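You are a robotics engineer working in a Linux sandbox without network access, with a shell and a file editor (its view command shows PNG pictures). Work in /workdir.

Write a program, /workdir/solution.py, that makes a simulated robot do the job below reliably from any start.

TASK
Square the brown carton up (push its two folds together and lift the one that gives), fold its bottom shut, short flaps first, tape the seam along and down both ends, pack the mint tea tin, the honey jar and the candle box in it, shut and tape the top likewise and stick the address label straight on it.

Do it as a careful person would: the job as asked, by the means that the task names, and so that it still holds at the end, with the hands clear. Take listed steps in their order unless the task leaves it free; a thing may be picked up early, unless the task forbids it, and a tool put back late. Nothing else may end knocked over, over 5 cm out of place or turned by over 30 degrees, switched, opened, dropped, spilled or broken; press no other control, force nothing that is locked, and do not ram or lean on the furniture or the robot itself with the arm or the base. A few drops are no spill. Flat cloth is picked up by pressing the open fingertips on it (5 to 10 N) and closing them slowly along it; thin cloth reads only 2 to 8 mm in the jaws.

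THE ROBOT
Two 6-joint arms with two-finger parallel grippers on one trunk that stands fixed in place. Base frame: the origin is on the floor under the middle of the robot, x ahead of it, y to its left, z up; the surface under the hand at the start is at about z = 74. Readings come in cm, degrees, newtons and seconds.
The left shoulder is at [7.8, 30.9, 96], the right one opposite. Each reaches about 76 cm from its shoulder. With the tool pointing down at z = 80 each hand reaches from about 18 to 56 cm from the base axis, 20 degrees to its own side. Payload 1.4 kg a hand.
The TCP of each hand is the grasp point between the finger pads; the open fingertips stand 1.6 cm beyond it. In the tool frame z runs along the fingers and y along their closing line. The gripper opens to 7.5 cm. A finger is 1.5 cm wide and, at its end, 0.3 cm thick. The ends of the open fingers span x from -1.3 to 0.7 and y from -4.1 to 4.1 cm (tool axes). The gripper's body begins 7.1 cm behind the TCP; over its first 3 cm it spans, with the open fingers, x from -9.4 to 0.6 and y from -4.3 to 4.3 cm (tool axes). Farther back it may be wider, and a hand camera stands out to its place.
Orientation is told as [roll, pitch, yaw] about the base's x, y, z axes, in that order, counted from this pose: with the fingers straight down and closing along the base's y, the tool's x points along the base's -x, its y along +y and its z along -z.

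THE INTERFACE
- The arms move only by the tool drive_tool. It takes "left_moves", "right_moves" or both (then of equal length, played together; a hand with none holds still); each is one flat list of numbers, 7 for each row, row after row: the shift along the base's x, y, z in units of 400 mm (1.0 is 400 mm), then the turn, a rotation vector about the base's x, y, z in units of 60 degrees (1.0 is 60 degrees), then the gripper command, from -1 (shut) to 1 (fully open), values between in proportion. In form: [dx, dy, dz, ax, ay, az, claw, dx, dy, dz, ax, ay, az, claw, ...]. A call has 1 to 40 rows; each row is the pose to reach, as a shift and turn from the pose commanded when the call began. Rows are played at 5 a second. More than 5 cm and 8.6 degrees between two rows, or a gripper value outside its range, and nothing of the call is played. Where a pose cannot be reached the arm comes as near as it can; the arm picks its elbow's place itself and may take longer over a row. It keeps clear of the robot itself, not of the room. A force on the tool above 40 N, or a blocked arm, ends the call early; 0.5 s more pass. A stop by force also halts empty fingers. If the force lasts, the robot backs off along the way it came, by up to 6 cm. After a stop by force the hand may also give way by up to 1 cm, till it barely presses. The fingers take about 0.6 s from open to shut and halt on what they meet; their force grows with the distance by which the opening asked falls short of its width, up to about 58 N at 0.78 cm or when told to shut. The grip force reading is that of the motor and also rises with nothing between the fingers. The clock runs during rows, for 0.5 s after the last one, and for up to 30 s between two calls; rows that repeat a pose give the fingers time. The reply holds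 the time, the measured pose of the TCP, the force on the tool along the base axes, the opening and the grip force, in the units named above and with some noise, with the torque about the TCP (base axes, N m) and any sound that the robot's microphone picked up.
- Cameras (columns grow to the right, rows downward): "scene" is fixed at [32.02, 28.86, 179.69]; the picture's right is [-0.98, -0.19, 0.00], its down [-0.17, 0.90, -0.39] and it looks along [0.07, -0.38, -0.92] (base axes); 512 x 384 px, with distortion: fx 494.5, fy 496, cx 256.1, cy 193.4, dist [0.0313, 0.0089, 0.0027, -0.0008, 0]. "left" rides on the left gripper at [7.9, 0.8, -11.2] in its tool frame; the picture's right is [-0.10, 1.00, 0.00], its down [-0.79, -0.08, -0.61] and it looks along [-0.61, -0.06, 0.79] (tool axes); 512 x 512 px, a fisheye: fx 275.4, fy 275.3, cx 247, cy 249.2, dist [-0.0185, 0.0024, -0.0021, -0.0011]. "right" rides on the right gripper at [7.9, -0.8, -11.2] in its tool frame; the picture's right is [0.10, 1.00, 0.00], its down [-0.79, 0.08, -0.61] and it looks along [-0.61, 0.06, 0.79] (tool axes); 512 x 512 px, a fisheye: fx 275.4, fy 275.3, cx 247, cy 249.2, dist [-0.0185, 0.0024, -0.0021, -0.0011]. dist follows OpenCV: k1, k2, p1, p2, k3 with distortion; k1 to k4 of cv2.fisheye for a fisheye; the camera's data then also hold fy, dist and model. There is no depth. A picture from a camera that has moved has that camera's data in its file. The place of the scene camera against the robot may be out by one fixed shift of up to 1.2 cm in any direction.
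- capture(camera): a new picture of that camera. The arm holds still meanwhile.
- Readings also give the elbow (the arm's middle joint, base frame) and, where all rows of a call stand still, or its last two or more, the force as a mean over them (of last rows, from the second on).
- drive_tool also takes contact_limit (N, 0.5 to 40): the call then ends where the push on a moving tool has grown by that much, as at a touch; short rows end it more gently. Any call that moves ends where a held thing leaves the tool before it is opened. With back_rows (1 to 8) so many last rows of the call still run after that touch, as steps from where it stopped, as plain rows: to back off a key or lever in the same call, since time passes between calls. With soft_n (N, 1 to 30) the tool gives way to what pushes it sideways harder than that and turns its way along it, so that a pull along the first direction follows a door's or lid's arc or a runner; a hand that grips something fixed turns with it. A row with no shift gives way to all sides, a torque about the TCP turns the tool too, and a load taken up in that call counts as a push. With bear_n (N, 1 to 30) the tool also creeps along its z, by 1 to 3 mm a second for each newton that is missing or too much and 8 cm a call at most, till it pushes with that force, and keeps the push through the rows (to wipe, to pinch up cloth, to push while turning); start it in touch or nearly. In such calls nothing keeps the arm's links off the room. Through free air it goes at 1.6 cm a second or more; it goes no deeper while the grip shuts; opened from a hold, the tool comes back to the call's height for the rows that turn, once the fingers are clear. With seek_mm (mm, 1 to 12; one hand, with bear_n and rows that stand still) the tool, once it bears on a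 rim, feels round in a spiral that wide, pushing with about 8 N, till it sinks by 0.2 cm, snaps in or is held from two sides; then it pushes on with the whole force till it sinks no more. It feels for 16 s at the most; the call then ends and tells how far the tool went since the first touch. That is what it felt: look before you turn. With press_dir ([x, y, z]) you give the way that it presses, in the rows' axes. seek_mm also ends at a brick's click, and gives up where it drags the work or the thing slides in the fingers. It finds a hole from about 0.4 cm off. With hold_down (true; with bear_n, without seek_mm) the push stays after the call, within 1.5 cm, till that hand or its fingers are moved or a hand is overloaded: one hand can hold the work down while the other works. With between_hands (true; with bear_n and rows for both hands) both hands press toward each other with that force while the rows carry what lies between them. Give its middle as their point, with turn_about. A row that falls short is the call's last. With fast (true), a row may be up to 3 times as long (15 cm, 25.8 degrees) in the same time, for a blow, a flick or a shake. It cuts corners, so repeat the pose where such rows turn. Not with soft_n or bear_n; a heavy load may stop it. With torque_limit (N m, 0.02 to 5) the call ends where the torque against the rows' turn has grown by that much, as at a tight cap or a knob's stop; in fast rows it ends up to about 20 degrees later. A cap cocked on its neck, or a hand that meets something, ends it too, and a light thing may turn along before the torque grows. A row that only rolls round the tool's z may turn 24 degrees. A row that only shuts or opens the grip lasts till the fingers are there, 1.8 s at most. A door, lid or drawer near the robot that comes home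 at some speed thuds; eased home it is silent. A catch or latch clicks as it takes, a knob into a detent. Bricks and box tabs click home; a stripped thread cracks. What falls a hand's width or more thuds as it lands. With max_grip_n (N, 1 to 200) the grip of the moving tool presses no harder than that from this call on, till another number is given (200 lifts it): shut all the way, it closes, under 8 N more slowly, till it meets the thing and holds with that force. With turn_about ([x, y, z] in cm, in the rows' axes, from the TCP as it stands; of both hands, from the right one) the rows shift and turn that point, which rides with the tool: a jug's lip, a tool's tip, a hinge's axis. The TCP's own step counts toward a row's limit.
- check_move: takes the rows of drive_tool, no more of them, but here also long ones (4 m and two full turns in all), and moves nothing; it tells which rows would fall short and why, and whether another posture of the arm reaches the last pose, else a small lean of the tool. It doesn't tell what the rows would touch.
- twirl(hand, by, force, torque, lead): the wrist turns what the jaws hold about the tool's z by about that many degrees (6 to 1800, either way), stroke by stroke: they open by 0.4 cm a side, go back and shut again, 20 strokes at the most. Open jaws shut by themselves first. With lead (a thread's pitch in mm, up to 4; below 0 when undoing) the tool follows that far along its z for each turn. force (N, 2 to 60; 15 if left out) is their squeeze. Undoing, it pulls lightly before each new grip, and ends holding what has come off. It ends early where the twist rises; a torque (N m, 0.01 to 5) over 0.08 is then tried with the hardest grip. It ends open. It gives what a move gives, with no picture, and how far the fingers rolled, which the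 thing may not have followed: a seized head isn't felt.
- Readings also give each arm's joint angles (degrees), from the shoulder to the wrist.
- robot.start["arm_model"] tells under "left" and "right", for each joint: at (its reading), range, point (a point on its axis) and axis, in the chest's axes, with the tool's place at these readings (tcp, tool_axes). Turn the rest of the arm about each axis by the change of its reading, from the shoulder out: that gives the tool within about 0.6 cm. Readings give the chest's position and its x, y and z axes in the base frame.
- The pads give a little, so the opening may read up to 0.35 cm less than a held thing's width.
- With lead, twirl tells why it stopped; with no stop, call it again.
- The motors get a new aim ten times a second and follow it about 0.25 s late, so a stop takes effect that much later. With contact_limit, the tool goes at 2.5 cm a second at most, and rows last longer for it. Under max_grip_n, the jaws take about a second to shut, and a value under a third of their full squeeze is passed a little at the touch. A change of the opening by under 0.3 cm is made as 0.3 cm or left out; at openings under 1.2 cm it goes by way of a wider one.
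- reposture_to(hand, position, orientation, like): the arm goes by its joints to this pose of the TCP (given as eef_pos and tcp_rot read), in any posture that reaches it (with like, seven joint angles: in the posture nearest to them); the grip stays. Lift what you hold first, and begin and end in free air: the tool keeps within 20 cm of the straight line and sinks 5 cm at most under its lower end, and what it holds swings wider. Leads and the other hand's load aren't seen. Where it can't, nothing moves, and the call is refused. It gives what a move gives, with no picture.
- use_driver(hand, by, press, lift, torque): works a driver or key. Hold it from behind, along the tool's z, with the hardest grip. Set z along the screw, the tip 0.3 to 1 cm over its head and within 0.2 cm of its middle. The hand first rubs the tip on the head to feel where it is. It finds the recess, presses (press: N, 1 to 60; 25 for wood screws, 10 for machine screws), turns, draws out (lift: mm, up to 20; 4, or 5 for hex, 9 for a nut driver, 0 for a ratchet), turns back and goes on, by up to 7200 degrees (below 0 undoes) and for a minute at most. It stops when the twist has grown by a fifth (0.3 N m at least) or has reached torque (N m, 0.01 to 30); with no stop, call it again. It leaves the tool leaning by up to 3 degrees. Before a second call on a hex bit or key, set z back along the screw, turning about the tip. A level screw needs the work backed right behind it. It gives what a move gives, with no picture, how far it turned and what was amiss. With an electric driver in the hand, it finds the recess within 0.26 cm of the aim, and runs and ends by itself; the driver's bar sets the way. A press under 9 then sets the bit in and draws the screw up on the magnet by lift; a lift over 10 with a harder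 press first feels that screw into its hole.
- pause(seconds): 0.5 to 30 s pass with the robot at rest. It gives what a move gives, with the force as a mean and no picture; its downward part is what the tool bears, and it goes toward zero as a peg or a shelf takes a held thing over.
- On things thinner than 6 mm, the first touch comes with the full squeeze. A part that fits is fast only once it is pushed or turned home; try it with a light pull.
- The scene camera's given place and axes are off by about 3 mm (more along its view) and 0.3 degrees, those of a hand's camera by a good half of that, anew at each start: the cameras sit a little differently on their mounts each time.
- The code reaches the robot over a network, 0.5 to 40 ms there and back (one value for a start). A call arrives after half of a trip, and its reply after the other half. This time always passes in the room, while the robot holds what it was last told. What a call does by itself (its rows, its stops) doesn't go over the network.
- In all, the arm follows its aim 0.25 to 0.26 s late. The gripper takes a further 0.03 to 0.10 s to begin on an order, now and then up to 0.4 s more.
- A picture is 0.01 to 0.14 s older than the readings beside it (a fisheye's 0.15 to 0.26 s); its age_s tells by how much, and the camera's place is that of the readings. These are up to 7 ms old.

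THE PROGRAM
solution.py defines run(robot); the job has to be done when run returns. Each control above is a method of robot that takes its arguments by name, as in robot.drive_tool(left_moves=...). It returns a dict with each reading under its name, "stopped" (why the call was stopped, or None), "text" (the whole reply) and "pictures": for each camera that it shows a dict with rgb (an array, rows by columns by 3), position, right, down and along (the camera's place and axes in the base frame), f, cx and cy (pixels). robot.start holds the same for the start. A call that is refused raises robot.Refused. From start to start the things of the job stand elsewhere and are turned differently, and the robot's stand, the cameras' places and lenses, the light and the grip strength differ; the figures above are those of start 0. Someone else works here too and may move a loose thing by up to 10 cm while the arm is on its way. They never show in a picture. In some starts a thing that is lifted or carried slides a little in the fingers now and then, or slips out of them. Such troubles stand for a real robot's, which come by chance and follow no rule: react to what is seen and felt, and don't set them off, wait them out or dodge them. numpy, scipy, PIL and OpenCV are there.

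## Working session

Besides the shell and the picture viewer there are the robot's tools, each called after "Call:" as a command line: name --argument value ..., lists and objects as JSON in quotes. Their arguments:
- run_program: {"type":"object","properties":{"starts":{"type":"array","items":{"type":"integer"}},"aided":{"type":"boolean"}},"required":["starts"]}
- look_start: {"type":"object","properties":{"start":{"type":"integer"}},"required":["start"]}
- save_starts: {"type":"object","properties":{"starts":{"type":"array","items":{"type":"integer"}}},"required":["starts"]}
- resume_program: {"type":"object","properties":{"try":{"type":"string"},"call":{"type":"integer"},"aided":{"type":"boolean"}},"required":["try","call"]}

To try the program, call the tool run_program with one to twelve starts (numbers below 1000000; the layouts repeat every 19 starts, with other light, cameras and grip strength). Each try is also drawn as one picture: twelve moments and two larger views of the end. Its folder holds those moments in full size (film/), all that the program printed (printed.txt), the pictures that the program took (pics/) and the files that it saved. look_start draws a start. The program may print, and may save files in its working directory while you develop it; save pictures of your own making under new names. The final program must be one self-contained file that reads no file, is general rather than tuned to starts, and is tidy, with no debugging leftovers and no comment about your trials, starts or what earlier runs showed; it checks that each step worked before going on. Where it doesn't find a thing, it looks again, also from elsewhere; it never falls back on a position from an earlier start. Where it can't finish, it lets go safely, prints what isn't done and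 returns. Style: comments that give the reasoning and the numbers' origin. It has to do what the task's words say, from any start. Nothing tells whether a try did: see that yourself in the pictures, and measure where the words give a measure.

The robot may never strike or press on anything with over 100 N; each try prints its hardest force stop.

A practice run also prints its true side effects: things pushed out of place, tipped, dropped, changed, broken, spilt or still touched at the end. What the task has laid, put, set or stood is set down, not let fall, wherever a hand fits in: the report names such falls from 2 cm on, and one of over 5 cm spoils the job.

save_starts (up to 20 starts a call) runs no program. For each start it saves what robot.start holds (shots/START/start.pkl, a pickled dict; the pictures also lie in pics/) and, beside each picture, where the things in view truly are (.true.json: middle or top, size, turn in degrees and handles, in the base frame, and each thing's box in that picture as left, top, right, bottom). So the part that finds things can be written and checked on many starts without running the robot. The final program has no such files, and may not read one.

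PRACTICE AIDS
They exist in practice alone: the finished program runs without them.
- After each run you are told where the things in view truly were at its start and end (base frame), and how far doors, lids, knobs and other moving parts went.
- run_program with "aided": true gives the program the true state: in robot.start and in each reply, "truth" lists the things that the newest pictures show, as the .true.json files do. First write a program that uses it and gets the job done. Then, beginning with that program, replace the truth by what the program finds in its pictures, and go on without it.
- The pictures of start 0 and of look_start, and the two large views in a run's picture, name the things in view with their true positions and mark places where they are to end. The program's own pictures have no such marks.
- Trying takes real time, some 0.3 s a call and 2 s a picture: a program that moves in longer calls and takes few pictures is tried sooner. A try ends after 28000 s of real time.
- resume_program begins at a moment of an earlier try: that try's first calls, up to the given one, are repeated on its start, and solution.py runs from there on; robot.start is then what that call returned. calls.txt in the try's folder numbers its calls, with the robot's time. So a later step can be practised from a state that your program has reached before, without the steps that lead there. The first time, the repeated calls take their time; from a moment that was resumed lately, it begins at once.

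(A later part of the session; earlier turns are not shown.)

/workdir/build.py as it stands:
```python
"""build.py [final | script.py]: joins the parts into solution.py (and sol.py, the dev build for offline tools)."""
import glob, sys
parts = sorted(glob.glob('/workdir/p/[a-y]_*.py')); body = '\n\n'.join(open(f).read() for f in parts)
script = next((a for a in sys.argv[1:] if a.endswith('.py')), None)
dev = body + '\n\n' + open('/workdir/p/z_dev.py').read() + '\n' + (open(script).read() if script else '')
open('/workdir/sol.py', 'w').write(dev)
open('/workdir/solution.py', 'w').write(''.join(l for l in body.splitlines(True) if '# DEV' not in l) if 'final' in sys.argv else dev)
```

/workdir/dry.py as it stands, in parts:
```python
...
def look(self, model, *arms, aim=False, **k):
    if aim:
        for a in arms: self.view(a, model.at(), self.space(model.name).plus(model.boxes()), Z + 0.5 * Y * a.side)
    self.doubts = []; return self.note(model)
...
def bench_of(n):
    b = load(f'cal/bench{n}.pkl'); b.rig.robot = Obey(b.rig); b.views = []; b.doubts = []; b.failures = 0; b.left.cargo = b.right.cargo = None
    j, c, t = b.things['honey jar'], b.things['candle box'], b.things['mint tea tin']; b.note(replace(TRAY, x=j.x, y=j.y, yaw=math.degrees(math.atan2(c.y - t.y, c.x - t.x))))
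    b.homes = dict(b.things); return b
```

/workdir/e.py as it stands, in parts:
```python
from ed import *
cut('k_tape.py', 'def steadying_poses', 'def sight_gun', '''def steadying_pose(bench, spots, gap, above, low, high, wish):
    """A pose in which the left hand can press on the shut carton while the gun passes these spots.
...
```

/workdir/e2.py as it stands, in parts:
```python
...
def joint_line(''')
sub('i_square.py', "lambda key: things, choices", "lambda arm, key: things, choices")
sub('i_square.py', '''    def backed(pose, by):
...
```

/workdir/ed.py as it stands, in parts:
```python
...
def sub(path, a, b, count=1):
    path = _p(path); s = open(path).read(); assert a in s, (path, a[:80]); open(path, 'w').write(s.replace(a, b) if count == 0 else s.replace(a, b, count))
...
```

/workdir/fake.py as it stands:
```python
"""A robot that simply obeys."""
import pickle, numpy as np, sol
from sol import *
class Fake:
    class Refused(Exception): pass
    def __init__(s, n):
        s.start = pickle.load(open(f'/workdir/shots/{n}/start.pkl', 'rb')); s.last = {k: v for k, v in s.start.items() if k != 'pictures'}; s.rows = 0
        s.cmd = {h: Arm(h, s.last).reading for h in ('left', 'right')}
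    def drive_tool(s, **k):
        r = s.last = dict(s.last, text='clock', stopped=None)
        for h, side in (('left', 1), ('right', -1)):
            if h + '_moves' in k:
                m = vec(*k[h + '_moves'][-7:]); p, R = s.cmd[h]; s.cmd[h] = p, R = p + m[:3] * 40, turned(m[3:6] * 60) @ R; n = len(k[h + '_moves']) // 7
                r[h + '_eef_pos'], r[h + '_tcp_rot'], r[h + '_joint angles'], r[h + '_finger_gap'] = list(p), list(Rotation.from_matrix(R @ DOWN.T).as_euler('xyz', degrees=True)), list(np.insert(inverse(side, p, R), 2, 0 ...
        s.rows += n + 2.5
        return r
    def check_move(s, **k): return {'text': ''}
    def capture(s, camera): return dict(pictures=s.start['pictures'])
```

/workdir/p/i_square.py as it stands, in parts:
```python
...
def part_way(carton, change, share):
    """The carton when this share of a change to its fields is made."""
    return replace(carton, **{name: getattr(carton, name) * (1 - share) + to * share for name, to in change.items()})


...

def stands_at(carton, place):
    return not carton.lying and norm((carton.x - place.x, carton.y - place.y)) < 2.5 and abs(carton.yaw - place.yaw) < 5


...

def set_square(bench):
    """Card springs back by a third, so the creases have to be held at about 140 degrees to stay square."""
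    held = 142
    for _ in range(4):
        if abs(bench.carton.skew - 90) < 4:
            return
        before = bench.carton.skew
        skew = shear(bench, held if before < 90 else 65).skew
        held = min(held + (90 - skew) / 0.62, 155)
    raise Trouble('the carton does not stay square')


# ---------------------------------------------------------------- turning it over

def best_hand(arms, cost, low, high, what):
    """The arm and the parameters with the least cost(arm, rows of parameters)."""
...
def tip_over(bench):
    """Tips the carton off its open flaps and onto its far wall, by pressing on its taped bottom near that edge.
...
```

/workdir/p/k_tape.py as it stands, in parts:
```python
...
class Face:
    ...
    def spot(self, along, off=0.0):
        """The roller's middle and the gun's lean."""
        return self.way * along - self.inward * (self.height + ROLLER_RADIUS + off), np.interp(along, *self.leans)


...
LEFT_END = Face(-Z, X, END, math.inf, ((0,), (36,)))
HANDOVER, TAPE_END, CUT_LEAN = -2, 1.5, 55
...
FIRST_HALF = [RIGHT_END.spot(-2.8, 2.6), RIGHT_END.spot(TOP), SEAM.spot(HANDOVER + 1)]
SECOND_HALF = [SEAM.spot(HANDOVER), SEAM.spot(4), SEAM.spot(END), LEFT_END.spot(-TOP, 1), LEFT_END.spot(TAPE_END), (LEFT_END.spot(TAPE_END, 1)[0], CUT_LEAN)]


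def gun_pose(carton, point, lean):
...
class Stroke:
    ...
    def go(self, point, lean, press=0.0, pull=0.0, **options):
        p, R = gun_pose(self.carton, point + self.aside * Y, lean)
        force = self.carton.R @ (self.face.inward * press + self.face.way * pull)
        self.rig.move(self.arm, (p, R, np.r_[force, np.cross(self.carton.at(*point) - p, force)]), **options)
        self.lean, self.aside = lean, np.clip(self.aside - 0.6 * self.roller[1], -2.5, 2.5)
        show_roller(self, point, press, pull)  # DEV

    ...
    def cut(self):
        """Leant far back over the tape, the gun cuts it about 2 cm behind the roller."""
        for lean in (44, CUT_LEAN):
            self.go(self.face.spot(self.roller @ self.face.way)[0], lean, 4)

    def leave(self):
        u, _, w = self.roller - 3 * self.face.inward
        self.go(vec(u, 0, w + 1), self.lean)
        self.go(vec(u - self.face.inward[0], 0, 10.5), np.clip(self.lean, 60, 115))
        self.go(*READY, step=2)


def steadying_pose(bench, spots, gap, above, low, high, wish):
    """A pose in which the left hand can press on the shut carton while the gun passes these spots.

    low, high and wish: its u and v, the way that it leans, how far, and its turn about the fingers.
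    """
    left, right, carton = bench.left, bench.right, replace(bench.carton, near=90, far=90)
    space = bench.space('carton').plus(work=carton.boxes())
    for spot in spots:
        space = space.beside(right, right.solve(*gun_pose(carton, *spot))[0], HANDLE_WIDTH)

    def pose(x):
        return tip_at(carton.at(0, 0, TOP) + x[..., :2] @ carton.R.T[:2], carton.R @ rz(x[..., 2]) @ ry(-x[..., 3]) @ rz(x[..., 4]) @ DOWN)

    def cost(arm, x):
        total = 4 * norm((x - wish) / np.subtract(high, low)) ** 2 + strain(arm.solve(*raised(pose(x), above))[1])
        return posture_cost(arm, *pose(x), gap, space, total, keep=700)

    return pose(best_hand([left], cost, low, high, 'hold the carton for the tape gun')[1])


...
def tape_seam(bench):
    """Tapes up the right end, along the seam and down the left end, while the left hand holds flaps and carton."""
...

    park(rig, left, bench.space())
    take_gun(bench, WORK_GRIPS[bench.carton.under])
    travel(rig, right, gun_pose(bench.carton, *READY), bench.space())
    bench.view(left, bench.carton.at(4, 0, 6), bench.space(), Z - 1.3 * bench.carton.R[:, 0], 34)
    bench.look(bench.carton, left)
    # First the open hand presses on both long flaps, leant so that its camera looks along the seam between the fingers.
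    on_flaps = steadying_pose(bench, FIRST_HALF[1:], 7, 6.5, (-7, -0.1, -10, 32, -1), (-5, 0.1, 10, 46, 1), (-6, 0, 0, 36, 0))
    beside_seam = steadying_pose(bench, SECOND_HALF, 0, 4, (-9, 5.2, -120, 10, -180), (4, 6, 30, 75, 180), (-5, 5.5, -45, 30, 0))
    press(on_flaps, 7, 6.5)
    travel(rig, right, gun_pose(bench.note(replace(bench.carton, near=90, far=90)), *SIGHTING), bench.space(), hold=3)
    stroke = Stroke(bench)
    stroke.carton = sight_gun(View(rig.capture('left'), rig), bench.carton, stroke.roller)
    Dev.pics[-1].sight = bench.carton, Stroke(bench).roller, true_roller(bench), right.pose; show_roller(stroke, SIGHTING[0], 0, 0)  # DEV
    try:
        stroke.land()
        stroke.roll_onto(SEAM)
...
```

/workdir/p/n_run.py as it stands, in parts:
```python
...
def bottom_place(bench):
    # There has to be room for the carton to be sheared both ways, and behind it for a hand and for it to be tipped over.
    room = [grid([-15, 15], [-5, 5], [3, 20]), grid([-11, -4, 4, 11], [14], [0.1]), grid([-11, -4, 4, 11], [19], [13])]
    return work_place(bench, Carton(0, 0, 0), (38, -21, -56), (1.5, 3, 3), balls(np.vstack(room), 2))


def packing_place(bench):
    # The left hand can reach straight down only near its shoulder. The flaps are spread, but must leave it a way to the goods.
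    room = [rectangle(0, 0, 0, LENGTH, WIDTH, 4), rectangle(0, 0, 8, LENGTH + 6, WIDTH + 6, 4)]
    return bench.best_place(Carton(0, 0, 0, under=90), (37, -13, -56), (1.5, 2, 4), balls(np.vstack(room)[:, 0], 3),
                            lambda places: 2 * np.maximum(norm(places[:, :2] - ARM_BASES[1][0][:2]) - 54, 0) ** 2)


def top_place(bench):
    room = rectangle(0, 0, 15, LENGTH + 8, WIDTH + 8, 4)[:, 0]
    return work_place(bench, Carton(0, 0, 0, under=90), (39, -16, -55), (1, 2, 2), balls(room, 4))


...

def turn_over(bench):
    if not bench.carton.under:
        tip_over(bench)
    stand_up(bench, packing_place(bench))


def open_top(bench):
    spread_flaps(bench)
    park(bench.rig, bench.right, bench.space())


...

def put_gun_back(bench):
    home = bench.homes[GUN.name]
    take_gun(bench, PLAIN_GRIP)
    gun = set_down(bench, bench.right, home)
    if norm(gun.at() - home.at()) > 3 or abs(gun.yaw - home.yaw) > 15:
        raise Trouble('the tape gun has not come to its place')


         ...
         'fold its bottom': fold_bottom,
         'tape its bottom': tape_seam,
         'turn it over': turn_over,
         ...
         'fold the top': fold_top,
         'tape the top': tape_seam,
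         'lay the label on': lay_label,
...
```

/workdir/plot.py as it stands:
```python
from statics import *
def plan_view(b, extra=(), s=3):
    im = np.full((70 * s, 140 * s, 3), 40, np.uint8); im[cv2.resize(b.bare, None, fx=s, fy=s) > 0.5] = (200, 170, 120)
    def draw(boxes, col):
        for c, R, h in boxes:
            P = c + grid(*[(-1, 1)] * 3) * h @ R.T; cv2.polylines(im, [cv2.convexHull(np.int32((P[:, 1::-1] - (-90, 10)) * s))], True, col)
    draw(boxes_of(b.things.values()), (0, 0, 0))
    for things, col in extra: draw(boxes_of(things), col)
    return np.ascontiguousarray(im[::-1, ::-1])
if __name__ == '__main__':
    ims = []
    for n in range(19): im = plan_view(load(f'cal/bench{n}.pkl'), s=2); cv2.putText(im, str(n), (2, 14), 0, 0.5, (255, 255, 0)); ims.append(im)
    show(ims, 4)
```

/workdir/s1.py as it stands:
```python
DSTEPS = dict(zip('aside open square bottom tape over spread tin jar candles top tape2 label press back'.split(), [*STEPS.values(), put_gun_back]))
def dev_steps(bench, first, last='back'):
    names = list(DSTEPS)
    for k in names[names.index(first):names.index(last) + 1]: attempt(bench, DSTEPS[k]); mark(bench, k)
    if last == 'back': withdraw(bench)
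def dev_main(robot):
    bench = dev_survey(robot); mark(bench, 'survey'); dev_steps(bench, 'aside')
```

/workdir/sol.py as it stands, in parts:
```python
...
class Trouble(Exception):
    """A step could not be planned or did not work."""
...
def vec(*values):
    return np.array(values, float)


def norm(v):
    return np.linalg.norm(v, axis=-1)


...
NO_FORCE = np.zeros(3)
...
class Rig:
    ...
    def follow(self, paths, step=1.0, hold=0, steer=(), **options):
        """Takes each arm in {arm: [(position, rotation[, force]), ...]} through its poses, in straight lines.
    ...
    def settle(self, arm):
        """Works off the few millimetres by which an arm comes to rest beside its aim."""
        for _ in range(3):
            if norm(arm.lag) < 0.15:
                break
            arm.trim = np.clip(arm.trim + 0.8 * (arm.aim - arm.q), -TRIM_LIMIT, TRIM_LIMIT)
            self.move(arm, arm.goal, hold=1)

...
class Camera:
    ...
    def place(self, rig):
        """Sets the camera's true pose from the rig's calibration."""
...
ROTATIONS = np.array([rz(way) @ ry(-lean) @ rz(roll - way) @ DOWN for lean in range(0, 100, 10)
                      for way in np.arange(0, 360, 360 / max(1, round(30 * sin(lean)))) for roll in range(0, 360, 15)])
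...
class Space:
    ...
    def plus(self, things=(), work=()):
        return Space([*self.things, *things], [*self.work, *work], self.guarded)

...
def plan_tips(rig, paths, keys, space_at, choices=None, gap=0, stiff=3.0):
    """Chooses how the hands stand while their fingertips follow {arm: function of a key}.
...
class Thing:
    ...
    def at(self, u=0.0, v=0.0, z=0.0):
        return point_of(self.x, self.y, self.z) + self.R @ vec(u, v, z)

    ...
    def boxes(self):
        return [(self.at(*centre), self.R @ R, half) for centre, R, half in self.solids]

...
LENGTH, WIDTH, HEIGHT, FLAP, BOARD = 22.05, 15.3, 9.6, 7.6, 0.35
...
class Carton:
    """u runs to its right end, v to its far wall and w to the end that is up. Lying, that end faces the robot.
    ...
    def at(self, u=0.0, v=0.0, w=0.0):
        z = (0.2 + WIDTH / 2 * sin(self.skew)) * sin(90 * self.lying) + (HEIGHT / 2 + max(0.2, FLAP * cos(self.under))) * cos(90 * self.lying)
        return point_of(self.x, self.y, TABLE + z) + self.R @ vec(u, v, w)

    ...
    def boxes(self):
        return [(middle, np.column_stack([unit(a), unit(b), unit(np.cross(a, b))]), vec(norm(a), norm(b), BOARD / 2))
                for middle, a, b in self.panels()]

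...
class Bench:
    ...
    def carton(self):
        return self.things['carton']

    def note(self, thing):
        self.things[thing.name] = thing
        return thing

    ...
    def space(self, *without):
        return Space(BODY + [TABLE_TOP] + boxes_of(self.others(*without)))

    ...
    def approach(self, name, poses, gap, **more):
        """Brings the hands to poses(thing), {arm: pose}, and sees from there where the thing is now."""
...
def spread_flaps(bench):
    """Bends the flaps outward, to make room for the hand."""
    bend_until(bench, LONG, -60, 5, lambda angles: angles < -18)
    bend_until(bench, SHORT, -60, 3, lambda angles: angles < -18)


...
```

```bash
cd /workdir && sed -n 1,75p p/f_see.py; cat p/m_label.py; cat sm.sh ph.sh; ls runs | tail -12
```

```text
# ---------------------------------------------------------------- seeing

def hidden(eye, points, boxes):
    """Whether a box stands between the eye and each point. The boxes count as a little smaller than they are."""
    start = points + unit(eye - points) * 0.3
    blocked = np.zeros(points.shape[:-1], bool)
    for centre, R, half in boxes:
        a, way = (start - centre) @ R, (eye - start) @ R + 1e-9
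        reach = np.sign(way) * np.maximum(half - 0.3, 0.02)
        blocked |= np.maximum(((-reach - a) / way).max(-1), 0) < np.minimum(((reach - a) / way).min(-1), 1)
    return blocked


class View:
    """A picture prepared for fitting models to it."""

    def __init__(self, camera, rig):
        self.camera = camera
        self.free = self.free_of_robot(rig)
        rgb = camera.rgb.astype(np.float32)
        # The table, which fills most of the picture, gives the camera's brightness and colour cast.
        light = np.log(cv2.GaussianBlur(rgb, (0, 0), 1) + 12) @ np.float32([[1 / 3, 1, 0], [1 / 3, -1, 1], [1 / 3, 0, -1]])
        table = camera.project(grid(range(28, 58, 2), range(-60, 30, 2), [TABLE]))[None]
        table = self.read(light, table)[self.read(self.free, table) > 0.9]
        self.tint = light - np.float32(np.median(table[table[:, 1] > 0.15] if len(table) > 30 else light[self.free > 0], 0))
        # Edges as vectors of twice their angle, so that opposite gradients add up and grain cancels out.
        smooth = np.sqrt(cv2.GaussianBlur(rgb, (0, 0), 0.8))
        gx, gy = cv2.Sobel(smooth, -1, 1, 0), cv2.Sobel(smooth, -1, 0, 1)
        energy = (gx * gx + gy * gy).sum(-1)
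        scale = self.free / (energy + cv2.GaussianBlur(energy, (0, 0), 2) + 4 * np.median(energy[self.free > 0]))
        self.edges = np.dstack([(gy * gy - gx * gx).sum(-1) * scale, -2 * (gx * gy).sum(-1) * scale])
        self.blurred = {}

    def free_of_robot(self, rig):
        camera = self.camera
        mask = camera.mask.copy()
        boxes = BODY[1:] if camera.name == 'scene' else []
        for arm in rig.arms:
            q, gap = camera.postures[arm.name]
            if arm.name == camera.name:
                # Each finger moves about 22 pixels for each cm that it opens.
                for half, side in ((GRIPPER_OUTLINE[:8], 1), (GRIPPER_OUTLINE[8:], -1)):
                    cv2.fillConvexPoly(mask, cv2.convexHull(np.int32([*half, *(half + (side * 11 * gap, 0))])), 0) if gap > 1 else None
            else:
                boxes = boxes + link_boxes(arm.side, arm.true(q), gap, arm.shift)
        for centre, R, half in boxes:
            corners = centre + grid(*[(-1, 0, 1)] * 3) * (half + 0.5) @ R.T
            ahead = unit(corners - camera.p) @ camera.R[:, 2] > 0.2
            if ahead.sum() > 2:
                cv2.fillConvexPoly(mask, cv2.convexHull(np.int32(camera.project(corners[ahead]))), 0)
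        return np.float32(cv2.erode(mask, np.ones((5, 5)), borderValue=0) > 0)

    @staticmethod
    def read(picture, pixels):
        return cv2.remap(picture, pixels.astype(np.float32), None, cv2.INTER_LINEAR)

    def sees(self, points, boxes):
        return self.read(self.free, self.camera.project(points)[None])[0] * ~hidden(self.camera.p, points, boxes)

    def edge_match(self, points, directions, blur):
        """About 1 where the picture has an edge at the point and along the direction, about 0 in grain."""
        if blur not in self.blurred:
            self.blurred[blur] = cv2.GaussianBlur(self.edges, (0, 0), blur) * (1.3 + 0.5 * blur)
        pixels = self.camera.project(points)
        way = unit(self.camera.project(points + directions * 0.1) - pixels + 1e-6)
        found = self.read(self.blurred[blur], pixels)
        return found[..., 0] * (way[..., 0] ** 2 - way[..., 1] ** 2) + found[..., 1] * 2 * way[..., 0] * way[..., 1]

    def tint_match(self, points, tints):
        pixels = self.camera.project(points)
        off = (self.read(self.tint, pixels) - tints) / TINT_SPREAD
        free = self.read(self.free, pixels)
        return np.exp(-dot(off, off) / 2) * free, free


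# ---------------------------------------------------------------- the label

LABEL_LENGTH, LABEL_HEIGHT = 11.4, 7.5


def label_pose(point, yaw, pitch, x):
    """The fingertips at this point, one above and one under a label that runs along yaw. x: turn in its plane, and a half turn."""
    return tip_at(point, rz(yaw) @ ry(pitch) @ rz(x[..., 0]) @ rx(180 * (x[..., 1] > 0)) @ frame(X, Y))


def lay_label(bench):
    """Peels the label off by its free end, and rolls it onto the top from the far end on."""
    rig, carton, plan, reach = bench.rig, bench.look(bench.carton, *bench.rig.arms, aim=True), [], LABEL_LENGTH - 1.4

    def laying(yaw, angle, x):
        """The label hangs about 12 degrees below the fingers' line. It lies on the near flap, as the leaflet shows it."""
        end = carton.at(0, -2.8, TOP) + rz(yaw) @ X * LABEL_LENGTH / 2
        return label_pose(end + rz(yaw) @ ry(angle) @ X * -reach, yaw, 36, x)

    def taking(label, x, back=0, up=0):
        return label_pose(label.at(1.2 - LABEL_LENGTH / 2 - back, 0, LABEL_HEIGHT + up), label.yaw, x[..., 2], x)

    def hover(label):
        options = []
        for arm, yaw in ((bench.left, carton.yaw), (bench.right, carton.yaw + 180)):
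            space = bench.space(LABEL.name, 'carton').plus(work=label.boxes() + carton.boxes()).beside(rig.other(arm))

            def cost(x):
                total = (x[:, 0] / 25) ** 2 + ((x[:, 2] - 12) / 8) ** 2 + 3 * (arm is bench.right)
                for pose in (taking(label, x), taking(label, x, 4), taking(label, x, 10, 6), laying(yaw, 48, x), laying(yaw, 9, x)):
                    total = posture_cost(arm, *pose, 1.5, space, total, room=1, keep=100)
                return total

            x, least = search(cost, (-45, -1, 8), (45, 1, 32), 400, 2)
            cost(x[None]); print('  label', arm.name, x, '%.0f' % least)  # DEV
            options.append((least, arm, yaw, x))
        plan[:] = least, arm, yaw, x = min(options, key=lambda option: option[0])
        if least > 100:
            raise Trouble('no hand can bring the label to the carton')
        return {arm: taking(label, x, 4)}

    for arm in rig.arms:
        park(rig, arm, bench.space())
    label = bench.approach(LABEL.name, hover, gap=2.2)
    _, arm, yaw, x = plan
    rig.move(arm, taking(label, x, 3.5))
    rig.settle(arm)
    rig.move(arm, taking(label, x), step=0.6, steer=[arm])
    rig.jaws(arm, 0, max_grip_n=15)
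    rig.move(arm, taking(label, x, 3, 1.5), taking(label, x, 10, 6))
    # The label's far end, hanging down.
    p, R = laying(yaw, 48, x)
    arm.held = balls((carton.at(0, -2.8, TOP) + grid([LABEL_LENGTH / 2], [-3, 3], [0]) @ rz(-yaw) - p) @ R, 1)
    travel(rig, arm, raised((p, R), 4), bench.space())
    rig.settle(arm)
    rig.move(arm, *[laying(yaw, angle, x) for angle in np.linspace(48, 4.5, 12)], step=0.7)
    arm.let_go()
    rig.jaws(arm, 1.2)
    for back, up in ((1.5, 0.3), (2.5, 0.5), (3, 4)):
        rig.shift(arm, rz(yaw) @ vec(-back, 0, up))
    x, y, z = carton.at(0, -2.8, TOP)
    bench.note(replace(STUCK_LABEL, x=x, y=y, z=z, yaw=yaw))


def press_label(bench):
    """Presses the label down from the end that was laid first; the open fingers bear on both its halves at once."""
    rig, arm, carton = bench.rig, bench.left, bench.carton
    park(rig, bench.right, bench.space())
    label = bench.look(bench.things[STUCK_LABEL.name], arm, aim=True)
    across = carton.R @ np.array([ry(lean) @ rz(flip) @ DOWN for lean, flip in grid(range(-50, 51, 5), (0, 180))])
    space, spots = bench.space('carton').plus(work=carton.boxes()), np.linspace(4.4, -4.4, 5)
    pose = plan_tips(rig, {arm: label.at}, spots[::4], lambda *_: space, {arm: lambda _: across}, 3.5)[arm]
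    travel(rig, arm, raised(pose(spots[0]), 3), bench.space(), gap=3.5)
    for u in spots:
        rig.move(arm, raised(pose(u), 1.5), pose(u), *[(*pose(u), -Z * push) for push in (5, 10, 10, 10, 10, 3)], raised(pose(u), 1.5))
    rig.shift(arm, 4 * Z)
    label = bench.look(label, arm, aim=True)
    u, v, _ = (label.at() - carton.at()) @ carton.R
    if abs(wrap(label.yaw - carton.yaw, 180)) > 8 or abs(u) > 5 or abs(v) > 4.2:
        raise Trouble('the label does not lie straight on the top')
#!/bin/bash
# sm.sh RUN [STARTS]: marks and retries
r=$(printf %03d $1); shift
for d in $(ls -d runs/${r}_start* | sort -V); do s=${d##*start}; if [ $# -gt 0 ] && [[ ! " $* " =~ " $s " ]]; then continue; fi
echo "== $s: $(grep -a "^MARK" $d/out.txt | awk '{printf "%s:%s ", $2, $4}')"
awk '/^\[[0-9]+\]/{n=$1} /^MARK/{m=$2} /RETRY|Error|^NOT DONE/{print "   ", m, n, substr($0, 1, 250)}' $d/out.txt | sed 's/  !! RETRY//; s/hand out of reach, approached as far as the arm can//' | head -${H:-8}
done
#!/bin/bash
# ph.sh RUN START FROMMARK TOMARK [nth]: the log between two marks
awk -v a="MARK $3 " -v b="MARK $4 " -v n=${5:-1} 'index($0,a)||(a=="MARK - "&&NR==1){on=1} on{ if(/^\[/){if(k++%n==0)print} else print} on&&index($0,b){exit}' runs/$(printf %03d $1)_start$2/out.txt | sed -E 's/      m/ m/g; s/ F -?[0-9]+ -?[0-9]+ -?[0-9]+//g; s/[lr]b=9[0-9] //g; s/th=8[789] //; s/ t90//; s/ (79.0|86.4) y/ y/; s/\| true.*//; s/-0\.0/0/g; s/ 0\.0/ 0/g' | cut -c1-${W:-150}
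105_start2
106_start2
107_start2
108_start2
109_start0
109_start1
109_start2
109_start3
109_start4
109_start6
109_start7
109_start9
```

```bash
cd /workdir && cat data.py; ./sm.sh 109; grep -a "TAPE" runs/109_start6/out.txt | cut -c1-150
```

```text
from sol import *
import glob, json
def rundir(n): return f'/workdir/runs/{79 if n < 10 else 80:03d}_start{n}'
def calib(n): return load(f'/workdir/cal/{n}.pkl')
def show(ims, cols, path='v/a.png', scale=1):
    ims = [np.clip(i, 0, 255).astype(np.uint8) for i in ims]; ims = [np.dstack([i] * 3) if i.ndim == 2 else i for i in ims]
    h, w = max(i.shape[0] for i in ims), max(i.shape[1] for i in ims); rows = -(-len(ims) // cols); out = np.zeros((rows * h, cols * w, 3), np.uint8)
    for k, i in enumerate(ims): out[k // cols * h:k // cols * h + i.shape[0], k % cols * w:k % cols * w + i.shape[1]] = i
    if scale != 1: out = cv2.resize(out, None, fx=scale, fy=scale, interpolation=cv2.INTER_AREA if scale < 1 else cv2.INTER_CUBIC)
    cv2.imwrite(path, out[..., ::-1])
def pictures(run, state=None):
    d = glob.glob(f'/workdir/runs/{run}')[0]; cams = load(d + '/pics.pkl')
    files = sorted((f for f in glob.glob(d + '/pics/*.png') if '/000_' not in f), key=lambda f: int(f.split('/')[-1].split('_')[0]))[-len(cams):]
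    for c, f in zip(cams, files):
        assert c.name in f, (c.name, f)
        c.rgb = cv2.imread(f)[..., ::-1].copy(); c.file = f[f.rindex('/') + 1:-4]; c.mask = HAND_MASK if c.fisheye else np.full(c.rgb.shape[:2], 255, np.uint8)
    return {c.file: c for c in cams}
def dots(im, c, pts, col=(0, 255, 0), k=1):
    for p in c.project(pts): cv2.circle(im, tuple(int(v) for v in (p + 0.5) * k), 2, col, -1)
    return im
== 0: survey:121 aside:155 open:202 square:282 bottom:504 
    bottom [621]  right hand would fall short: row 2, 3, 4 (row 2: the arm would meet the other arm; short by 1.2 cm and 2.0 degrees; no clear posture reaches the last pose from here; it does with the tool turned by [3.0, 1.0, 15.0] degrees about the base a
    bottom [759]  right hand would fall short: row 3, 4, 5 (row 3: the arm would meet the other arm; short by 0.8 cm and 2.0 degrees; no clear posture reaches the last pose from here; it does with the tool turned by [3.0, 1.0, 15.0] degrees about the base a
    bottom [893]  right hand would fall short: row 2, 3, 4, 5 (row 2: the arm would meet the other arm; short by 0.3 cm and 1.0 degrees; no clear posture reaches the last pose from here; it does with the tool turned by [3.0, 1.0, 15.0] degrees about the bas
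    bottom [1031]  right hand would fall short: row 2, 3, 4, 5 (row 2: the arm would meet the other arm; short by 0.3 cm and 1.0 degrees; no clear posture reaches the last pose from here; it does with the tool turned by [3.0, 1.0, 15.0] degrees about the bas
    bottom [1169]  right hand would fall short: row 2, 3, 4, 5 (row 2: the arm would meet the other arm; short by 0.5 cm and 1.0 degrees; no clear posture reaches the last pose from here; it does with the tool turned by [3.0, 1.0, 15.0] degrees about the bas
== 1: survey:121 aside:151 open:200 square:282 bottom:490 
    bottom [618]  right : row 4 (row 4: the arm would meet the other arm; short by 0.6 cm and 0.0 degrees) ['tape_seam', 'leave', 'go', 'move', 'follow', 'play', 'drive', 'drive']
    bottom [725]  the tape gun does not roll along the carton ['tape_seam', 'roll_onto', 'roll']
    bottom [808]  the tape gun does not roll along the carton ['tape_seam', 'roll_onto', 'roll']
    bottom [893]  the tape gun does not roll along the carton ['tape_seam', 'roll_onto', 'roll']
    bottom [980]  the tape gun does not roll along the carton ['tape_seam', 'roll_onto', 'roll']
== 2: survey:121 aside:151 open:198 square:278 bottom:498 
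    bottom [667]  the carton's right end is not taped ['tape_seam', 'check_tape']
    bottom [717]  the right arm cannot reach [ 57. -40. 111.] ['tape_seam', 'travel']
    bottom [768]  stopped in row 9 (right hand): the held thing left the tool; the commanded pose is now the measured one ['tape_seam', 'travel', 'play', 'drive', 'drive']
    bottom [781]  the right arm cannot reach [ 49. -57.  84.] ['tape_seam', 'take_gun', 'pick_up', 'approach', 'bring', 'travel']
    bottom [794]  the right arm cannot reach [ 49. -57.  84.] ['tape_seam', 'take_gun', 'pick_up', 'approach', 'bring', 'travel']
== 3: survey:121 aside:147 open:194 square:276 bottom:484 
    bottom [641]  the carton's seam is not taped ['tape_seam', 'check_tape']
    bottom [821]  the carton's seam is not taped ['tape_seam', 'check_tape']
    bottom [987]  the carton's seam is not taped ['tape_seam', 'check_tape']
    bottom [1035]  the right arm cannot reach [ 58. -40. 111.] ['tape_seam', 'travel']
    bottom [1099]  the right arm cannot reach [ 58. -40. 111.] ['tape_seam', 'travel']
== 4: survey:121 aside:155 open:202 square:282 bottom:496 tape:799 over:873 spread:970 tin:1010 jar:1054 
    bottom [619]  right hand would fall short: row 2 (row 2: the arm would meet the other arm; short by 0.7 cm and 1.0 degrees; no clear posture reaches the last pose from here; it does with the tool turned by [-1.0, 10.0, 11.0] degrees about the base axes)
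    over [903]  the right hand is held up ['open_top', 'spread_flaps', 'bend_until', 'push_flaps', 'follow']
    jar [1052]  the left hand cannot set the candle box into the carton ['pack', 'pick_up', 'approach', 'hover', 'grip', 'plan_packing']
    jar [1063]  the left hand cannot set the candle box into the carton ['pack', 'pick_up', 'approach', 'hover', 'grip', 'plan_packing']
    jar [1074]  the left hand cannot set the candle box into the carton ['pack', 'pick_up', 'approach', 'hover', 'grip', 'plan_packing']
    jar [1085]  the left hand cannot set the candle box into the carton ['pack', 'pick_up', 'approach', 'hover', 'grip', 'plan_packing']
    jar [1096]  the left hand cannot set the candle box into the carton ['pack', 'pick_up', 'approach', 'hover', 'grip', 'plan_packing']
== 6: survey:121 aside:155 open:252 square:332 bottom:544 tape:893 over:969 spread:1071 tin:1111 jar:1149 candles:1191 top:1641 
    aside [188]  the carton does not open ['open_carton']
    bottom [707]  the carton's right end is not taped ['tape_seam', 'check_tape']
    candles [1426]  the long flaps do not stay as they are bent ['fold_top', 'fold_shut']
    top [1680]  the right arm cannot reach [ 58. -34. 106.] ['tape_seam', 'travel']
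    top [1755]  the right arm cannot reach [ 58. -35. 108.] ['tape_seam', 'leave', 'go', 'move', 'follow']
    top [1824]  the right arm cannot reach [ 58. -35. 108.] ['tape_seam', 'leave', 'go', 'move', 'follow']
    top [1899]  the right arm cannot reach [ 58. -35. 108.] ['tape_seam', 'leave', 'go', 'move', 'follow']
    top [1974]  the right arm cannot reach [ 58. -35. 109.] ['tape_seam', 'leave', 'go', 'move', 'follow']
== 7: survey:121 aside:183 open:230 square:312 bottom:534 
    survey [141]  stopped in row 4 (right hand): the held thing left the tool; the commanded pose is now the measured one ['<lambda>', 'lay_gun_aside', 'set_down', 'travel', 'play', 'drive', 'drive']
    bottom [701]  the carton's right end is not taped ['tape_seam', 'check_tape']
    bottom [879]  the carton's right end is not taped ['tape_seam', 'check_tape']
    bottom [933]  the right arm cannot reach [ 57. -42. 111.] ['tape_seam', 'travel']
    bottom [966]  the right arm cannot reach [ 38. -74.  84.] ['tape_seam', 'take_gun', 'pick_up', 'approach', 'bring', 'travel']
    bottom [979]  the right arm cannot reach [ 38. -74.  84.] ['tape_seam', 'take_gun', 'pick_up', 'approach', 'bring', 'travel']
== 9: survey:121 aside:155 open:202 square:280 bottom:492 
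    bottom [655]  the carton's right end is not taped ['tape_seam', 'check_tape']
    bottom [829]  the carton's right end is not taped ['tape_seam', 'check_tape']
    bottom [864]  the right arm cannot reach [ 54. -42. 115.] ['tape_seam', 'travel']
    bottom [913]  the right arm cannot reach [ 54. -42. 115.] ['tape_seam', 'travel']
    bottom [962]  the right arm cannot reach [ 54. -42. 115.] ['tape_seam', 'travel']
  TAPE L 52 53 53 53 53 51 51 52 52 48 14 0 0 0 0 0 [1. 0. 0.]
  TAPE R 6 15 30 35 34 33 31 32 32 32 31 28 22 13 6 2 [0. 1. 0.]
  TAPE left end 52 53 53 53 [1. 0. 0.]
  TAPE right end 6 15 30 35 [0. 1. 0.]
  TAPE L 54 54 54 53 54 53 52 53 52 47 12 0 0 0 0 0 [1. 0. 0.]
  TAPE R 43 14 25 28 28 27 27 29 29 29 28 24 18 13 8 4 [0.  1.  0.1]
  TAPE left end 54 54 54 53 [1. 0. 0.]
  TAPE right end 43 14 25 28 [0.  1.  0.2]
  TAPE seam 52 51 51 52 52 52 53 53 53 53 53 53 53 45 44 44 45 47 46 47 50 [0.6 1.  0.7]
```

```bash
cd /workdir && for s in 0 1 2 3 4 6 7 9; do echo "== $s"; awk '/MARK bottom/{on=1} on&&/LOOK carton/{l=$3" "$4" "$5} on&&/hand hold/{print l, $0; if(++n>=2) exit}' runs/109_start$s/out.txt | sed 's/hand hold the carton for the tape gun left//; s/  */ /g'; grep -a "place carton" runs/109_start$s/out.txt | sed -n 3,4p; done; cat t2.py | head -60
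```

```text
== 0
42.9 -18.0 -66.3 m 39 c 4.3 [-6. 0. 0.1 35.7 -0. ] 0
42.9 -18.0 -66.3 m 13 c -0.2 [ -9. 5.8 -42.4 75. 8.1] 48
  place carton 38.0 -20.8 -56.0 cost 0.0
  place carton 38.0 -20.8 -55.9 cost 0.0
== 1
39.9 -17.9 -64.3 m 47 c 4.3 [-6. 0. -0.3 36.2 0. ] 0
39.9 -17.9 -64.3 m 30 c 1.5 [ -9. 5.9 -30.1 66.1 59.4] 5
  place carton 37.3 -19.7 -60.3 cost 2.9
  place carton 37.3 -19.5 -60.3 cost 2.9
== 2
39.4 -21.0 -51.7 m 36 c 3.6 [-6. -0. -0. 36.1 -0. ] 0
39.4 -21.0 -51.7 m 24 c 2.1 [ -5.2 5.5 -36. 41.2 53.3] 0
  place carton 38.5 -20.6 -54.5 cost 8.9
  place carton 38.5 -21.4 -53.8 cost 9.0
== 3
39.7 -19.2 -59.3 m 45 c 4.0 [-6. -0. -0. 36.1 0. ] 0
39.7 -19.2 -59.3 m 44 c 1.9 [ -8.2 5.6 -35.8 51. 59.2] 1
  place carton 38.0 -21.1 -56.2 cost 0.0
  place carton 38.0 -20.8 -56.1 cost 0.0
== 4
40.8 -19.8 -60.4 m 37 c 3.8 [-6. 0. -0.4 36. -0. ] 0
40.8 -19.8 -60.4 m 37 c 2.0 [ -7.7 5.6 -34.4 60.2 24.6] 1
  place carton 38.1 -21.4 -56.0 cost 0.0
  place carton 38.1 -21.5 -56.2 cost 0.0
== 6
39.0 -20.6 -54.3 m 38 c 3.9 [-6. 0. -0.1 35.9 -0. ] 0
39.0 -20.6 -54.3 m 27 c 2.3 [ -5.2 5.5 -37. 43.9 56.7] 0
  place carton 42.8 -32.7 -90.6 cost 2.8
  place carton 38.0 -21.0 -55.8 cost 0.0
== 7
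38.8 -21.4 -56.9 m 38 c 4.1 [-6. -0. 0.1 35.9 -0. ] 0
38.8 -21.4 -56.9 m 39 c 2.0 [ -5.2 5.5 -32.6 50.3 55.1] 1
  place carton 36.9 -32.2 -86.1 cost 4.0
  place carton 38.0 -20.6 -58.3 cost 17.2
== 9
37.8 -23.5 -56.5 m 33 c 3.7 [-6. -0. -0.1 36. 0. ] 0
37.8 -23.5 -56.5 m 22 c 2.1 [ -5.5 5.5 -37. 42.8 55.2] 0
  place carton 36.5 -25.0 -59.7 cost 14.3
  place carton 36.5 -24.2 -59.8 cost 14.6
from dry import *
import copy, re, traceback
sol.check_tape = lambda b: b.note(replace(b.carton, taped=True)); sol.View = lambda *a: None; sol.sight_gun = lambda v, c, f: c; Dev.pics.append(Dev); sol.flaps_text = lambda: ''; sol.flap_angle = lambda v, c, n, a, b: (getattr(c, n), 1); Obey.pause = lambda s, **k: None
ims = []; V = '-v' in sys.argv; last = next((a for a in sys.argv[1:] if a in DSTEPS), 'back')
for n in [int(a) for a in sys.argv[1:] if a.isdigit()]:
    b = bench_of(n); t0 = time.process_time(); b0 = copy.copy(b); b0.things = dict(b.things); shown = []; out = io.StringIO()
    def mk(b, k):
        print('MARK', k, '%.0f' % (time.process_time() - t0))
        if k in ('open', 'square', 'spread'): shown.append(([b.things['tape gun'], b.carton], {'open': (255, 0, 0), 'square': (0, 0, 255), 'spread': (0, 140, 0)}[k]))
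    sol.mark = mk
    with contextlib.redirect_stdout(out):
        try: dev_steps(b, 'aside', last)
        except Trouble as e: print('!!', e, [f.name for f in traceback.extract_tb(e.__traceback__)][2:])
    L = out.getvalue().splitlines()
    if V: print('\n'.join(l for l in L if 'FLAPS' not in l and 'roller' not in l))
    else:
        s = ''; cur = {}
        for l in L:
            if l.startswith('  tips'): w = l.split(); cur[w[1]] = w[3]
            elif l.startswith('  place'): s += ' @' + ','.join(x.split('.')[0] for x in l.split()[-5:-2]) + '(%.0f)' % float(l.split()[-1])
            elif re.search(r' (hand|pack|label) .*\] ', l): s += ' ' + l.split()[-1]
            elif l.startswith('MARK'): s += (' ' + '/'.join(cur.values()) if cur else '') + ' ' + l.split()[1][:4] + '|'; cur = {}
            elif l.strip().startswith('!!'): s += ' ' + l
        print(n, '%.0fs' % (time.process_time() - t0), s, flush=True)
    ims.append(plan_view(b0, shown, 2))
show(ims, 4)
```

```bash
cd /workdir && cp -r p p_bak_ctx7 && cat > e1.py <<'EOF'
from ed import *
cut('i_square.py', 'def stands_at(', 'def set_square(', '')
sub('i_square.py', '''# ---------------------------------------------------------------- turning it over

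''', '''# ---------------------------------------------------------------- moving it and turning it over

def stands_at(carton, place, slack=2.5):
    """slack: in cm, and in two degrees."""
    return not carton.lying and max(norm((carton.x - place.x, carton.y - place.y)), abs(carton.yaw - place.yaw) / 2) < slack


def slide(bench, place, slack=2.5):
    """Slides the standing carton to this place, between two fingertips on its end walls."""
    rig, poses, making_up = bench.rig, {}, {}

    def state(share):
        return part_way(bench.carton, dict(x=place.x, y=place.y, yaw=place.yaw), share)

    def inward(arm, share):
        return state(share).R[:, 0] * arm.side

    def pose(arm, share, off=0.0, hold=0.0):
        p, R = poses[arm](share)
        return p - inward(arm, share) * off, R, (7 * inward(arm, share) + making_up[arm]) * hold

    def hover(_):
        paths = {arm: lambda share, arm=arm: state(share).at() - inward(arm, share) * (LENGTH / 2 + 0.6) for arm in rig.arms}
        choices = {arm: lambda share, arm=arm: ROTATIONS[ROTATIONS[:, :, 2] @ inward(arm, share) > 0.3] for arm in rig.arms}
        poses.update(plan_tips(rig, paths, (0, 1), lambda _, share: bench.space('carton').plus(work=state(share).boxes()), choices, stiff=8))
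        making_up.update(dict.fromkeys(rig.arms, NO_FORCE))
        return {arm: pose(arm, 0, off=2)[:2] for arm in rig.arms}

    for tries_left in (2, 1, 0):
        if stands_at(bench.carton, place, slack if tries_left else 1.5 * slack):
            return
        if not tries_left:
            raise Trouble('the carton has not come to its place')
        bench.approach('carton', hover, gap=0)
        for arm in rig.arms:
            rig.settle(arm)
        rig.follow({arm: [pose(arm, 0, hold=hold) for hold in np.linspace(0, 1, 6)] for arm in rig.arms})
        for share in *np.linspace(0, 1, 3 + int(max(norm(pose(arm, 1)[0] - pose(arm, 0)[0]) for arm in rig.arms) / 2))[1:], 1, 1:
            rig.follow({arm: [pose(arm, share, hold=1)] for arm in rig.arms}, step=0.7)
            # The table's friction holds the soft arms back. Along the carton, only the lag that they share is due to it.
            u, v, _ = state(share).R.T
            for arm in rig.arms:
                making_up[arm] = making_up[arm] - u * ((rig.left.lag + rig.right.lag) @ u / 2) - v * (arm.lag @ v)
                if norm(arm.lag) > 4:
                    raise Trouble("a finger slipped off the carton's wall")
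        rig.follow({arm: [pose(arm, 1, hold=hold) for hold in np.linspace(1, 0, 6)] + [pose(arm, 1, off=2)] for arm in rig.arms})
        bench.look(bench.note(state(1)), *rig.arms, aim=True)


''')
sub('k_tape.py', '''(LEFT_END.spot(TAPE_END, 1)[0], CUT_LEAN)]
''', '''(LEFT_END.spot(TAPE_END, 1)[0], CUT_LEAN)]
WAY_BACK = [(vec(-16, 0, 10), 60), (vec(-4, 0, 10.5), 76), (vec(9, 0, 10), 95)]
''')
cut('k_tape.py', '    def leave(self)', 'def steadying_pose', '''    def leave(self):
        u, _, w = self.roller - 3 * self.face.inward
        self.go(vec(u, 0, w + 1), self.lean)
        self.go(vec(u - self.face.inward[0], 0, 10), np.clip(self.lean, 60, 115))
        self.go(*WAY_BACK[-1], step=2)


''')
sub('k_tape.py', 'steadying_pose(bench, SECOND_HALF, 0', 'steadying_pose(bench, SECOND_HALF + WAY_BACK[:2], 0')
sub('n_run.py', '''def turn_over(bench):
    if not bench.carton.under:
        tip_over(bench)''', '''def tape_bottom(bench):
    slide(bench, bottom_place(bench), 1.5)
    tape_seam(bench)


def turn_over(bench):
    if not bench.carton.under:
        slide(bench, bottom_place(bench))
        tip_over(bench)''')
sub('n_run.py', '''def put_gun_back''', '''def tape_top(bench):
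    slide(bench, top_place(bench), 1.5)
    tape_seam(bench)


def put_gun_back''')
sub('n_run.py', "'tape its bottom': tape_seam", "'tape its bottom': tape_bottom")
sub('n_run.py', "'tape the top': tape_seam", "'tape the top': tape_top")
sub('n_run.py', '''    spread_flaps(bench)
''', '''    spread_flaps(bench)
    slide(bench, packing_place(bench))
''')
EOF
python3 e1.py && python3 build.py s1.py && cat dry.py | head -40
```

```text
"""dry runs: a robot that obeys and eyes that see what is expected"""
from plot import *
import sol, io, contextlib
from fake import Fake
class Obey(Fake):
    def __init__(s, rig):
        s.start = {}; s.rows = 0; s.cmd = {a.name: a.command for a in rig.arms}; s.last = {}; s.rig = rig
        for a in rig.arms:
            s.last.update({a.name + '_force': [0, 0, 0], a.name + '_finger_gap': a.gap})
    def drive_tool(s, **k):
        for a in s.rig.arms: k.setdefault(a.name + '_moves', [0] * 6 + [a.grip / 3.75 - 1])
        r = Fake.drive_tool(s, **k)
        for a in s.rig.arms:
            if a.grip == 0: r[a.name + '_finger_gap'] = s.width(a, k)
        return r
    def width(s, a, k):
        if 'max_grip_n' in k: s.__dict__[a.name] = {200: 2.17, 30: 0.3, 20: 4.8, 15: 0.05}[k['max_grip_n']]
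        elif a.gap > 2.5 and not len(a.held): s.__dict__[a.name] = 0
        return s.__dict__.get(a.name, 0)
def look(self, model, *arms, aim=False, **k):
    if aim:
        for a in arms: self.view(a, model.at(), self.space(model.name).plus(model.boxes()), Z + 0.5 * Y * a.side)
    self.doubts = []; return self.note(model)
Bench.look = look; Rig.capture = lambda s, n: None; Rig.settle = lambda s, a: None; Rig.drive = sol._drive; Arm.lead = lambda s, q, h, p: 0 * q
def bench_of(n):
    b = load(f'cal/bench{n}.pkl'); b.rig.robot = Obey(b.rig); b.views = []; b.doubts = []; b.failures = 0; b.left.cargo = b.right.cargo = None
    j, c, t = b.things['honey jar'], b.things['candle box'], b.things['mint tea tin']; b.note(replace(TRAY, x=j.x, y=j.y, yaw=math.degrees(math.atan2(c.y - t.y, c.x - t.x))))
    b.homes = dict(b.things); return b
```

```bash
cd /workdir && cat > t5.py <<'EOF'
from dry import *
import re
for n in [int(a) for a in sys.argv[1:]]:
    s = ''
    for name, c, pl in (('bot', Carton(42, -18, -65, left=90, right=90, near=45, far=45), bottom_place), ('taped', Carton(42, -21, -49, left=90, right=90, near=90, far=90), bottom_place),
                    ('spread', Carton(44, -16, -40, left=-33, right=-33, near=-33, far=-33, under=90), packing_place), ('top', Carton(40, -11, -62, left=90, right=90, near=45, far=45, under=90), top_place)):
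        b = bench_of(n); b.note(c); g = b.things['tape gun']; b.note(replace(g, y=min(g.y, -58))); out = io.StringIO()
        with contextlib.redirect_stdout(out):
            try: slide(b, pl(b), 1.5)
            except Trouble as e: print('  tips !!', e)
        L = [l for l in out.getvalue().splitlines() if 'tips' in l][-2:]
        s += f'\n   {name} ' + ' '.join(re.sub(r'\], \[.*|  tips|cost |\[\[', '', l) for l in L)
    print(n, s, flush=True)
EOF
python3 t5.py 0 9 > /tmp/a.txt 2>&1 & python3 t5.py 7 18; wait; cat /tmp/a.txt
```

```text
7 
   bot  left 1 0.59, -0.73, -0.34  right 1 -0.05, 0.64, -0.77
   taped  left 0 0.51, -0.39, -0.77  right 2 0.31, 0.81, -0.5
   spread  right 79 0.1, 0.86, -0.5  !! there is no room for the right arm
   top  left 6 0.51, -0.39, -0.77  right 1 0.16, 0.62, -0.77
18 
   bot  left 2 0.59, -0.73, -0.34  right 1 -0.05, 0.5, -0.87
   taped  left 0 -0.1, -0.98, -0.17  right 2 0.16, 0.75, -0.64
   spread  left 14 0.31, -0.81, -0.5  right 23 0.3, 0.94, -0.17
   top  left 1 0.51, -0.39, -0.77  right 1 -0.28, 0.2, -0.94
0 
   bot  left 1 0.59, -0.73, -0.34  right 1 0.16, 0.62, -0.77
   taped  left 1 0.59, -0.73, -0.34  right 2 0.41, 0.85, -0.34
   spread  left 41 0.35, -0.68, -0.64  right 16 0.21, 0.92, -0.34
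   top  left 41 0.46, -0.2, -0.87  right 1 -0.11, 0.33, -0.94
9 
   bot  left 1 0.59, -0.73, -0.34  right 2 0.16, 0.62, -0.77
   taped  left 1 0.59, -0.73, -0.34  right 2 0.16, 0.62, -0.77
   spread  right 93 0.16, 0.75, -0.64  !! there is no room for the right arm
   top  left 11 -0.05, -0.64, -0.77  right 1 0.16, 0.62, -0.77
```

```bash
cd /workdir && W=170 ./ph.sh 109 6 over spread | grep -v LOOK | sed -n 5,28p | sed 's/[fB]b=[0-9]* //g'
```

```text
  tips left cost 0 [[0.46, -0.2, -0.87], [0.46, -0.2, -0.87]]
[971] r 31.7 -17.3 91.6 e 0.1 0 0.1 | 42.6 -8.7 y-56
[973] l 39.4 -9.3 91.5 e -0.2 -0.1 -0.1 | 42.6 -8.7 y-56
[975] l 39.4 -9.2 91.4 e -0.2 0 0 | 42.6 -8.7 y-56
[977] l 39.4 -9.2 91.4 e -0.1 0 0 | 42.6 -8.7 y-56
[979] r 32.0 -16.5 89.3 e -0.1 0 0 | l 40.5 -9.8 89.3 e 0 0.2 -0.1 | 42.6 -8.7 y-56
[981] r 31.4 -16.9 89.5 e 0.3 0 0 | l 41.1 -9.4 89.5 e 0 0 -0.1 | 42.6 -8.7 y-56
[983] r 30.8 -17.3 89.7 e 0.3 0.1 0.1 | l 41.7 -9.0 89.7 e 0 0 -0.1 | 42.4 -9.0 y-56
[985] r 30.3 -17.7 89.7 e 0.3 0.1 0 | l 42.3 -8.6 89.7 e -0.3 -0.3 -0.1 | Bt=-3 ft=-2 42.3 -9.0 y-56
[987] r 29.7 -18.1 89.7 e 0.3 0.2 0 | l 42.9 -8.2 89.7 e -0.4 -0.3 0.1 | Bt=-6 ft=-6 42.4 -9.0 79.2 y-56 t91
[989] r 29.1 -18.5 89.6 e 0.8 0.3 0.1 | l 43.4 -7.8 89.6 e -0.4 -0.5 0.1 | Bt=-9 ft=-8 42.6 -9.0 79.1 y-56
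[991] r 28.5 -18.8 89.4 e 1.0 0.4 0.1 | l 44.0 -7.5 89.4 e -0.5 -0.5 0.1 | Bt=-13 ft=-13 42.6 -9.0 y-56
[993] r 28.0 -19.2 89.1 e 0.5 -0.1 0 | l 44.6 -7.1 89.1 e -0.2 -0.3 0 | Bt=-27 ft=-23 42.5 -9.0 y-57
[995] r 27.5 -19.5 88.7 e -0.3 -0.3 -0.4 | l 45.1 -6.8 88.7 e 0.1 0 -0.3 | Bt=-42 ft=-35 42.5 -9.0 y-57
[997] r 27.0 -19.8 88.3 e -0.4 -0.2 -0.1 | l 45.6 -6.4 88.3 e 0.1 0 -0.3 | ft=-42 Bt=-47 42.4 -9.0 y-57
[999] r 26.5 -20.1 87.8 e -0.5 -0.2 0 | l 46.0 -6.2 87.8 e -0.1 -0.1 -0.1 | ft=-46 Bt=-53 42.4 -9.0 y-57
[1001] r 26.2 -20.4 87.3 e -0.4 -0.1 0.2 | l 46.4 -5.9 87.3 e -0.2 -0.1 0 | ft=-53 Bt=-58 42.4 -9.0 y-57
[1003] r 26.1 -20.5 87.1 e -0.5 -0.2 0 | l 46.5 -5.8 87.1 e -0.1 -0.1 -0.1 | ft=-56 Bt=-62 42.4 -9.0 y-57
[1006] r 28.9 -18.6 89.5 e 0.4 0 0.1 | l 43.6 -7.7 89.5 e -0.2 -0.1 -0.3 | Bt=-35 ft=-34 42.7 -9.1 y-57
[1008] r 30.9 -20.0 91.7 e 0.3 0.2 0 | ft=-34 Bt=-35 42.7 -9.1 y-57
[1010] l 41.6 -8.2 91.6 e 0 -0.2 -0.1 | Bt=-35 ft=-34 42.7 -9.1 y-57
[1012] r 35.9 -27.0 95.9 e 0.3 0.1 0 | ft=-34 Bt=-35 42.7 -9.1 y-57
[1015] l 39.3 -1.6 97.2 e -0.1 0.2 -0.3 | ft=-34 Bt=-35 42.7 -9.1 y-57
  FLAPS near -34 (0.72) 
```

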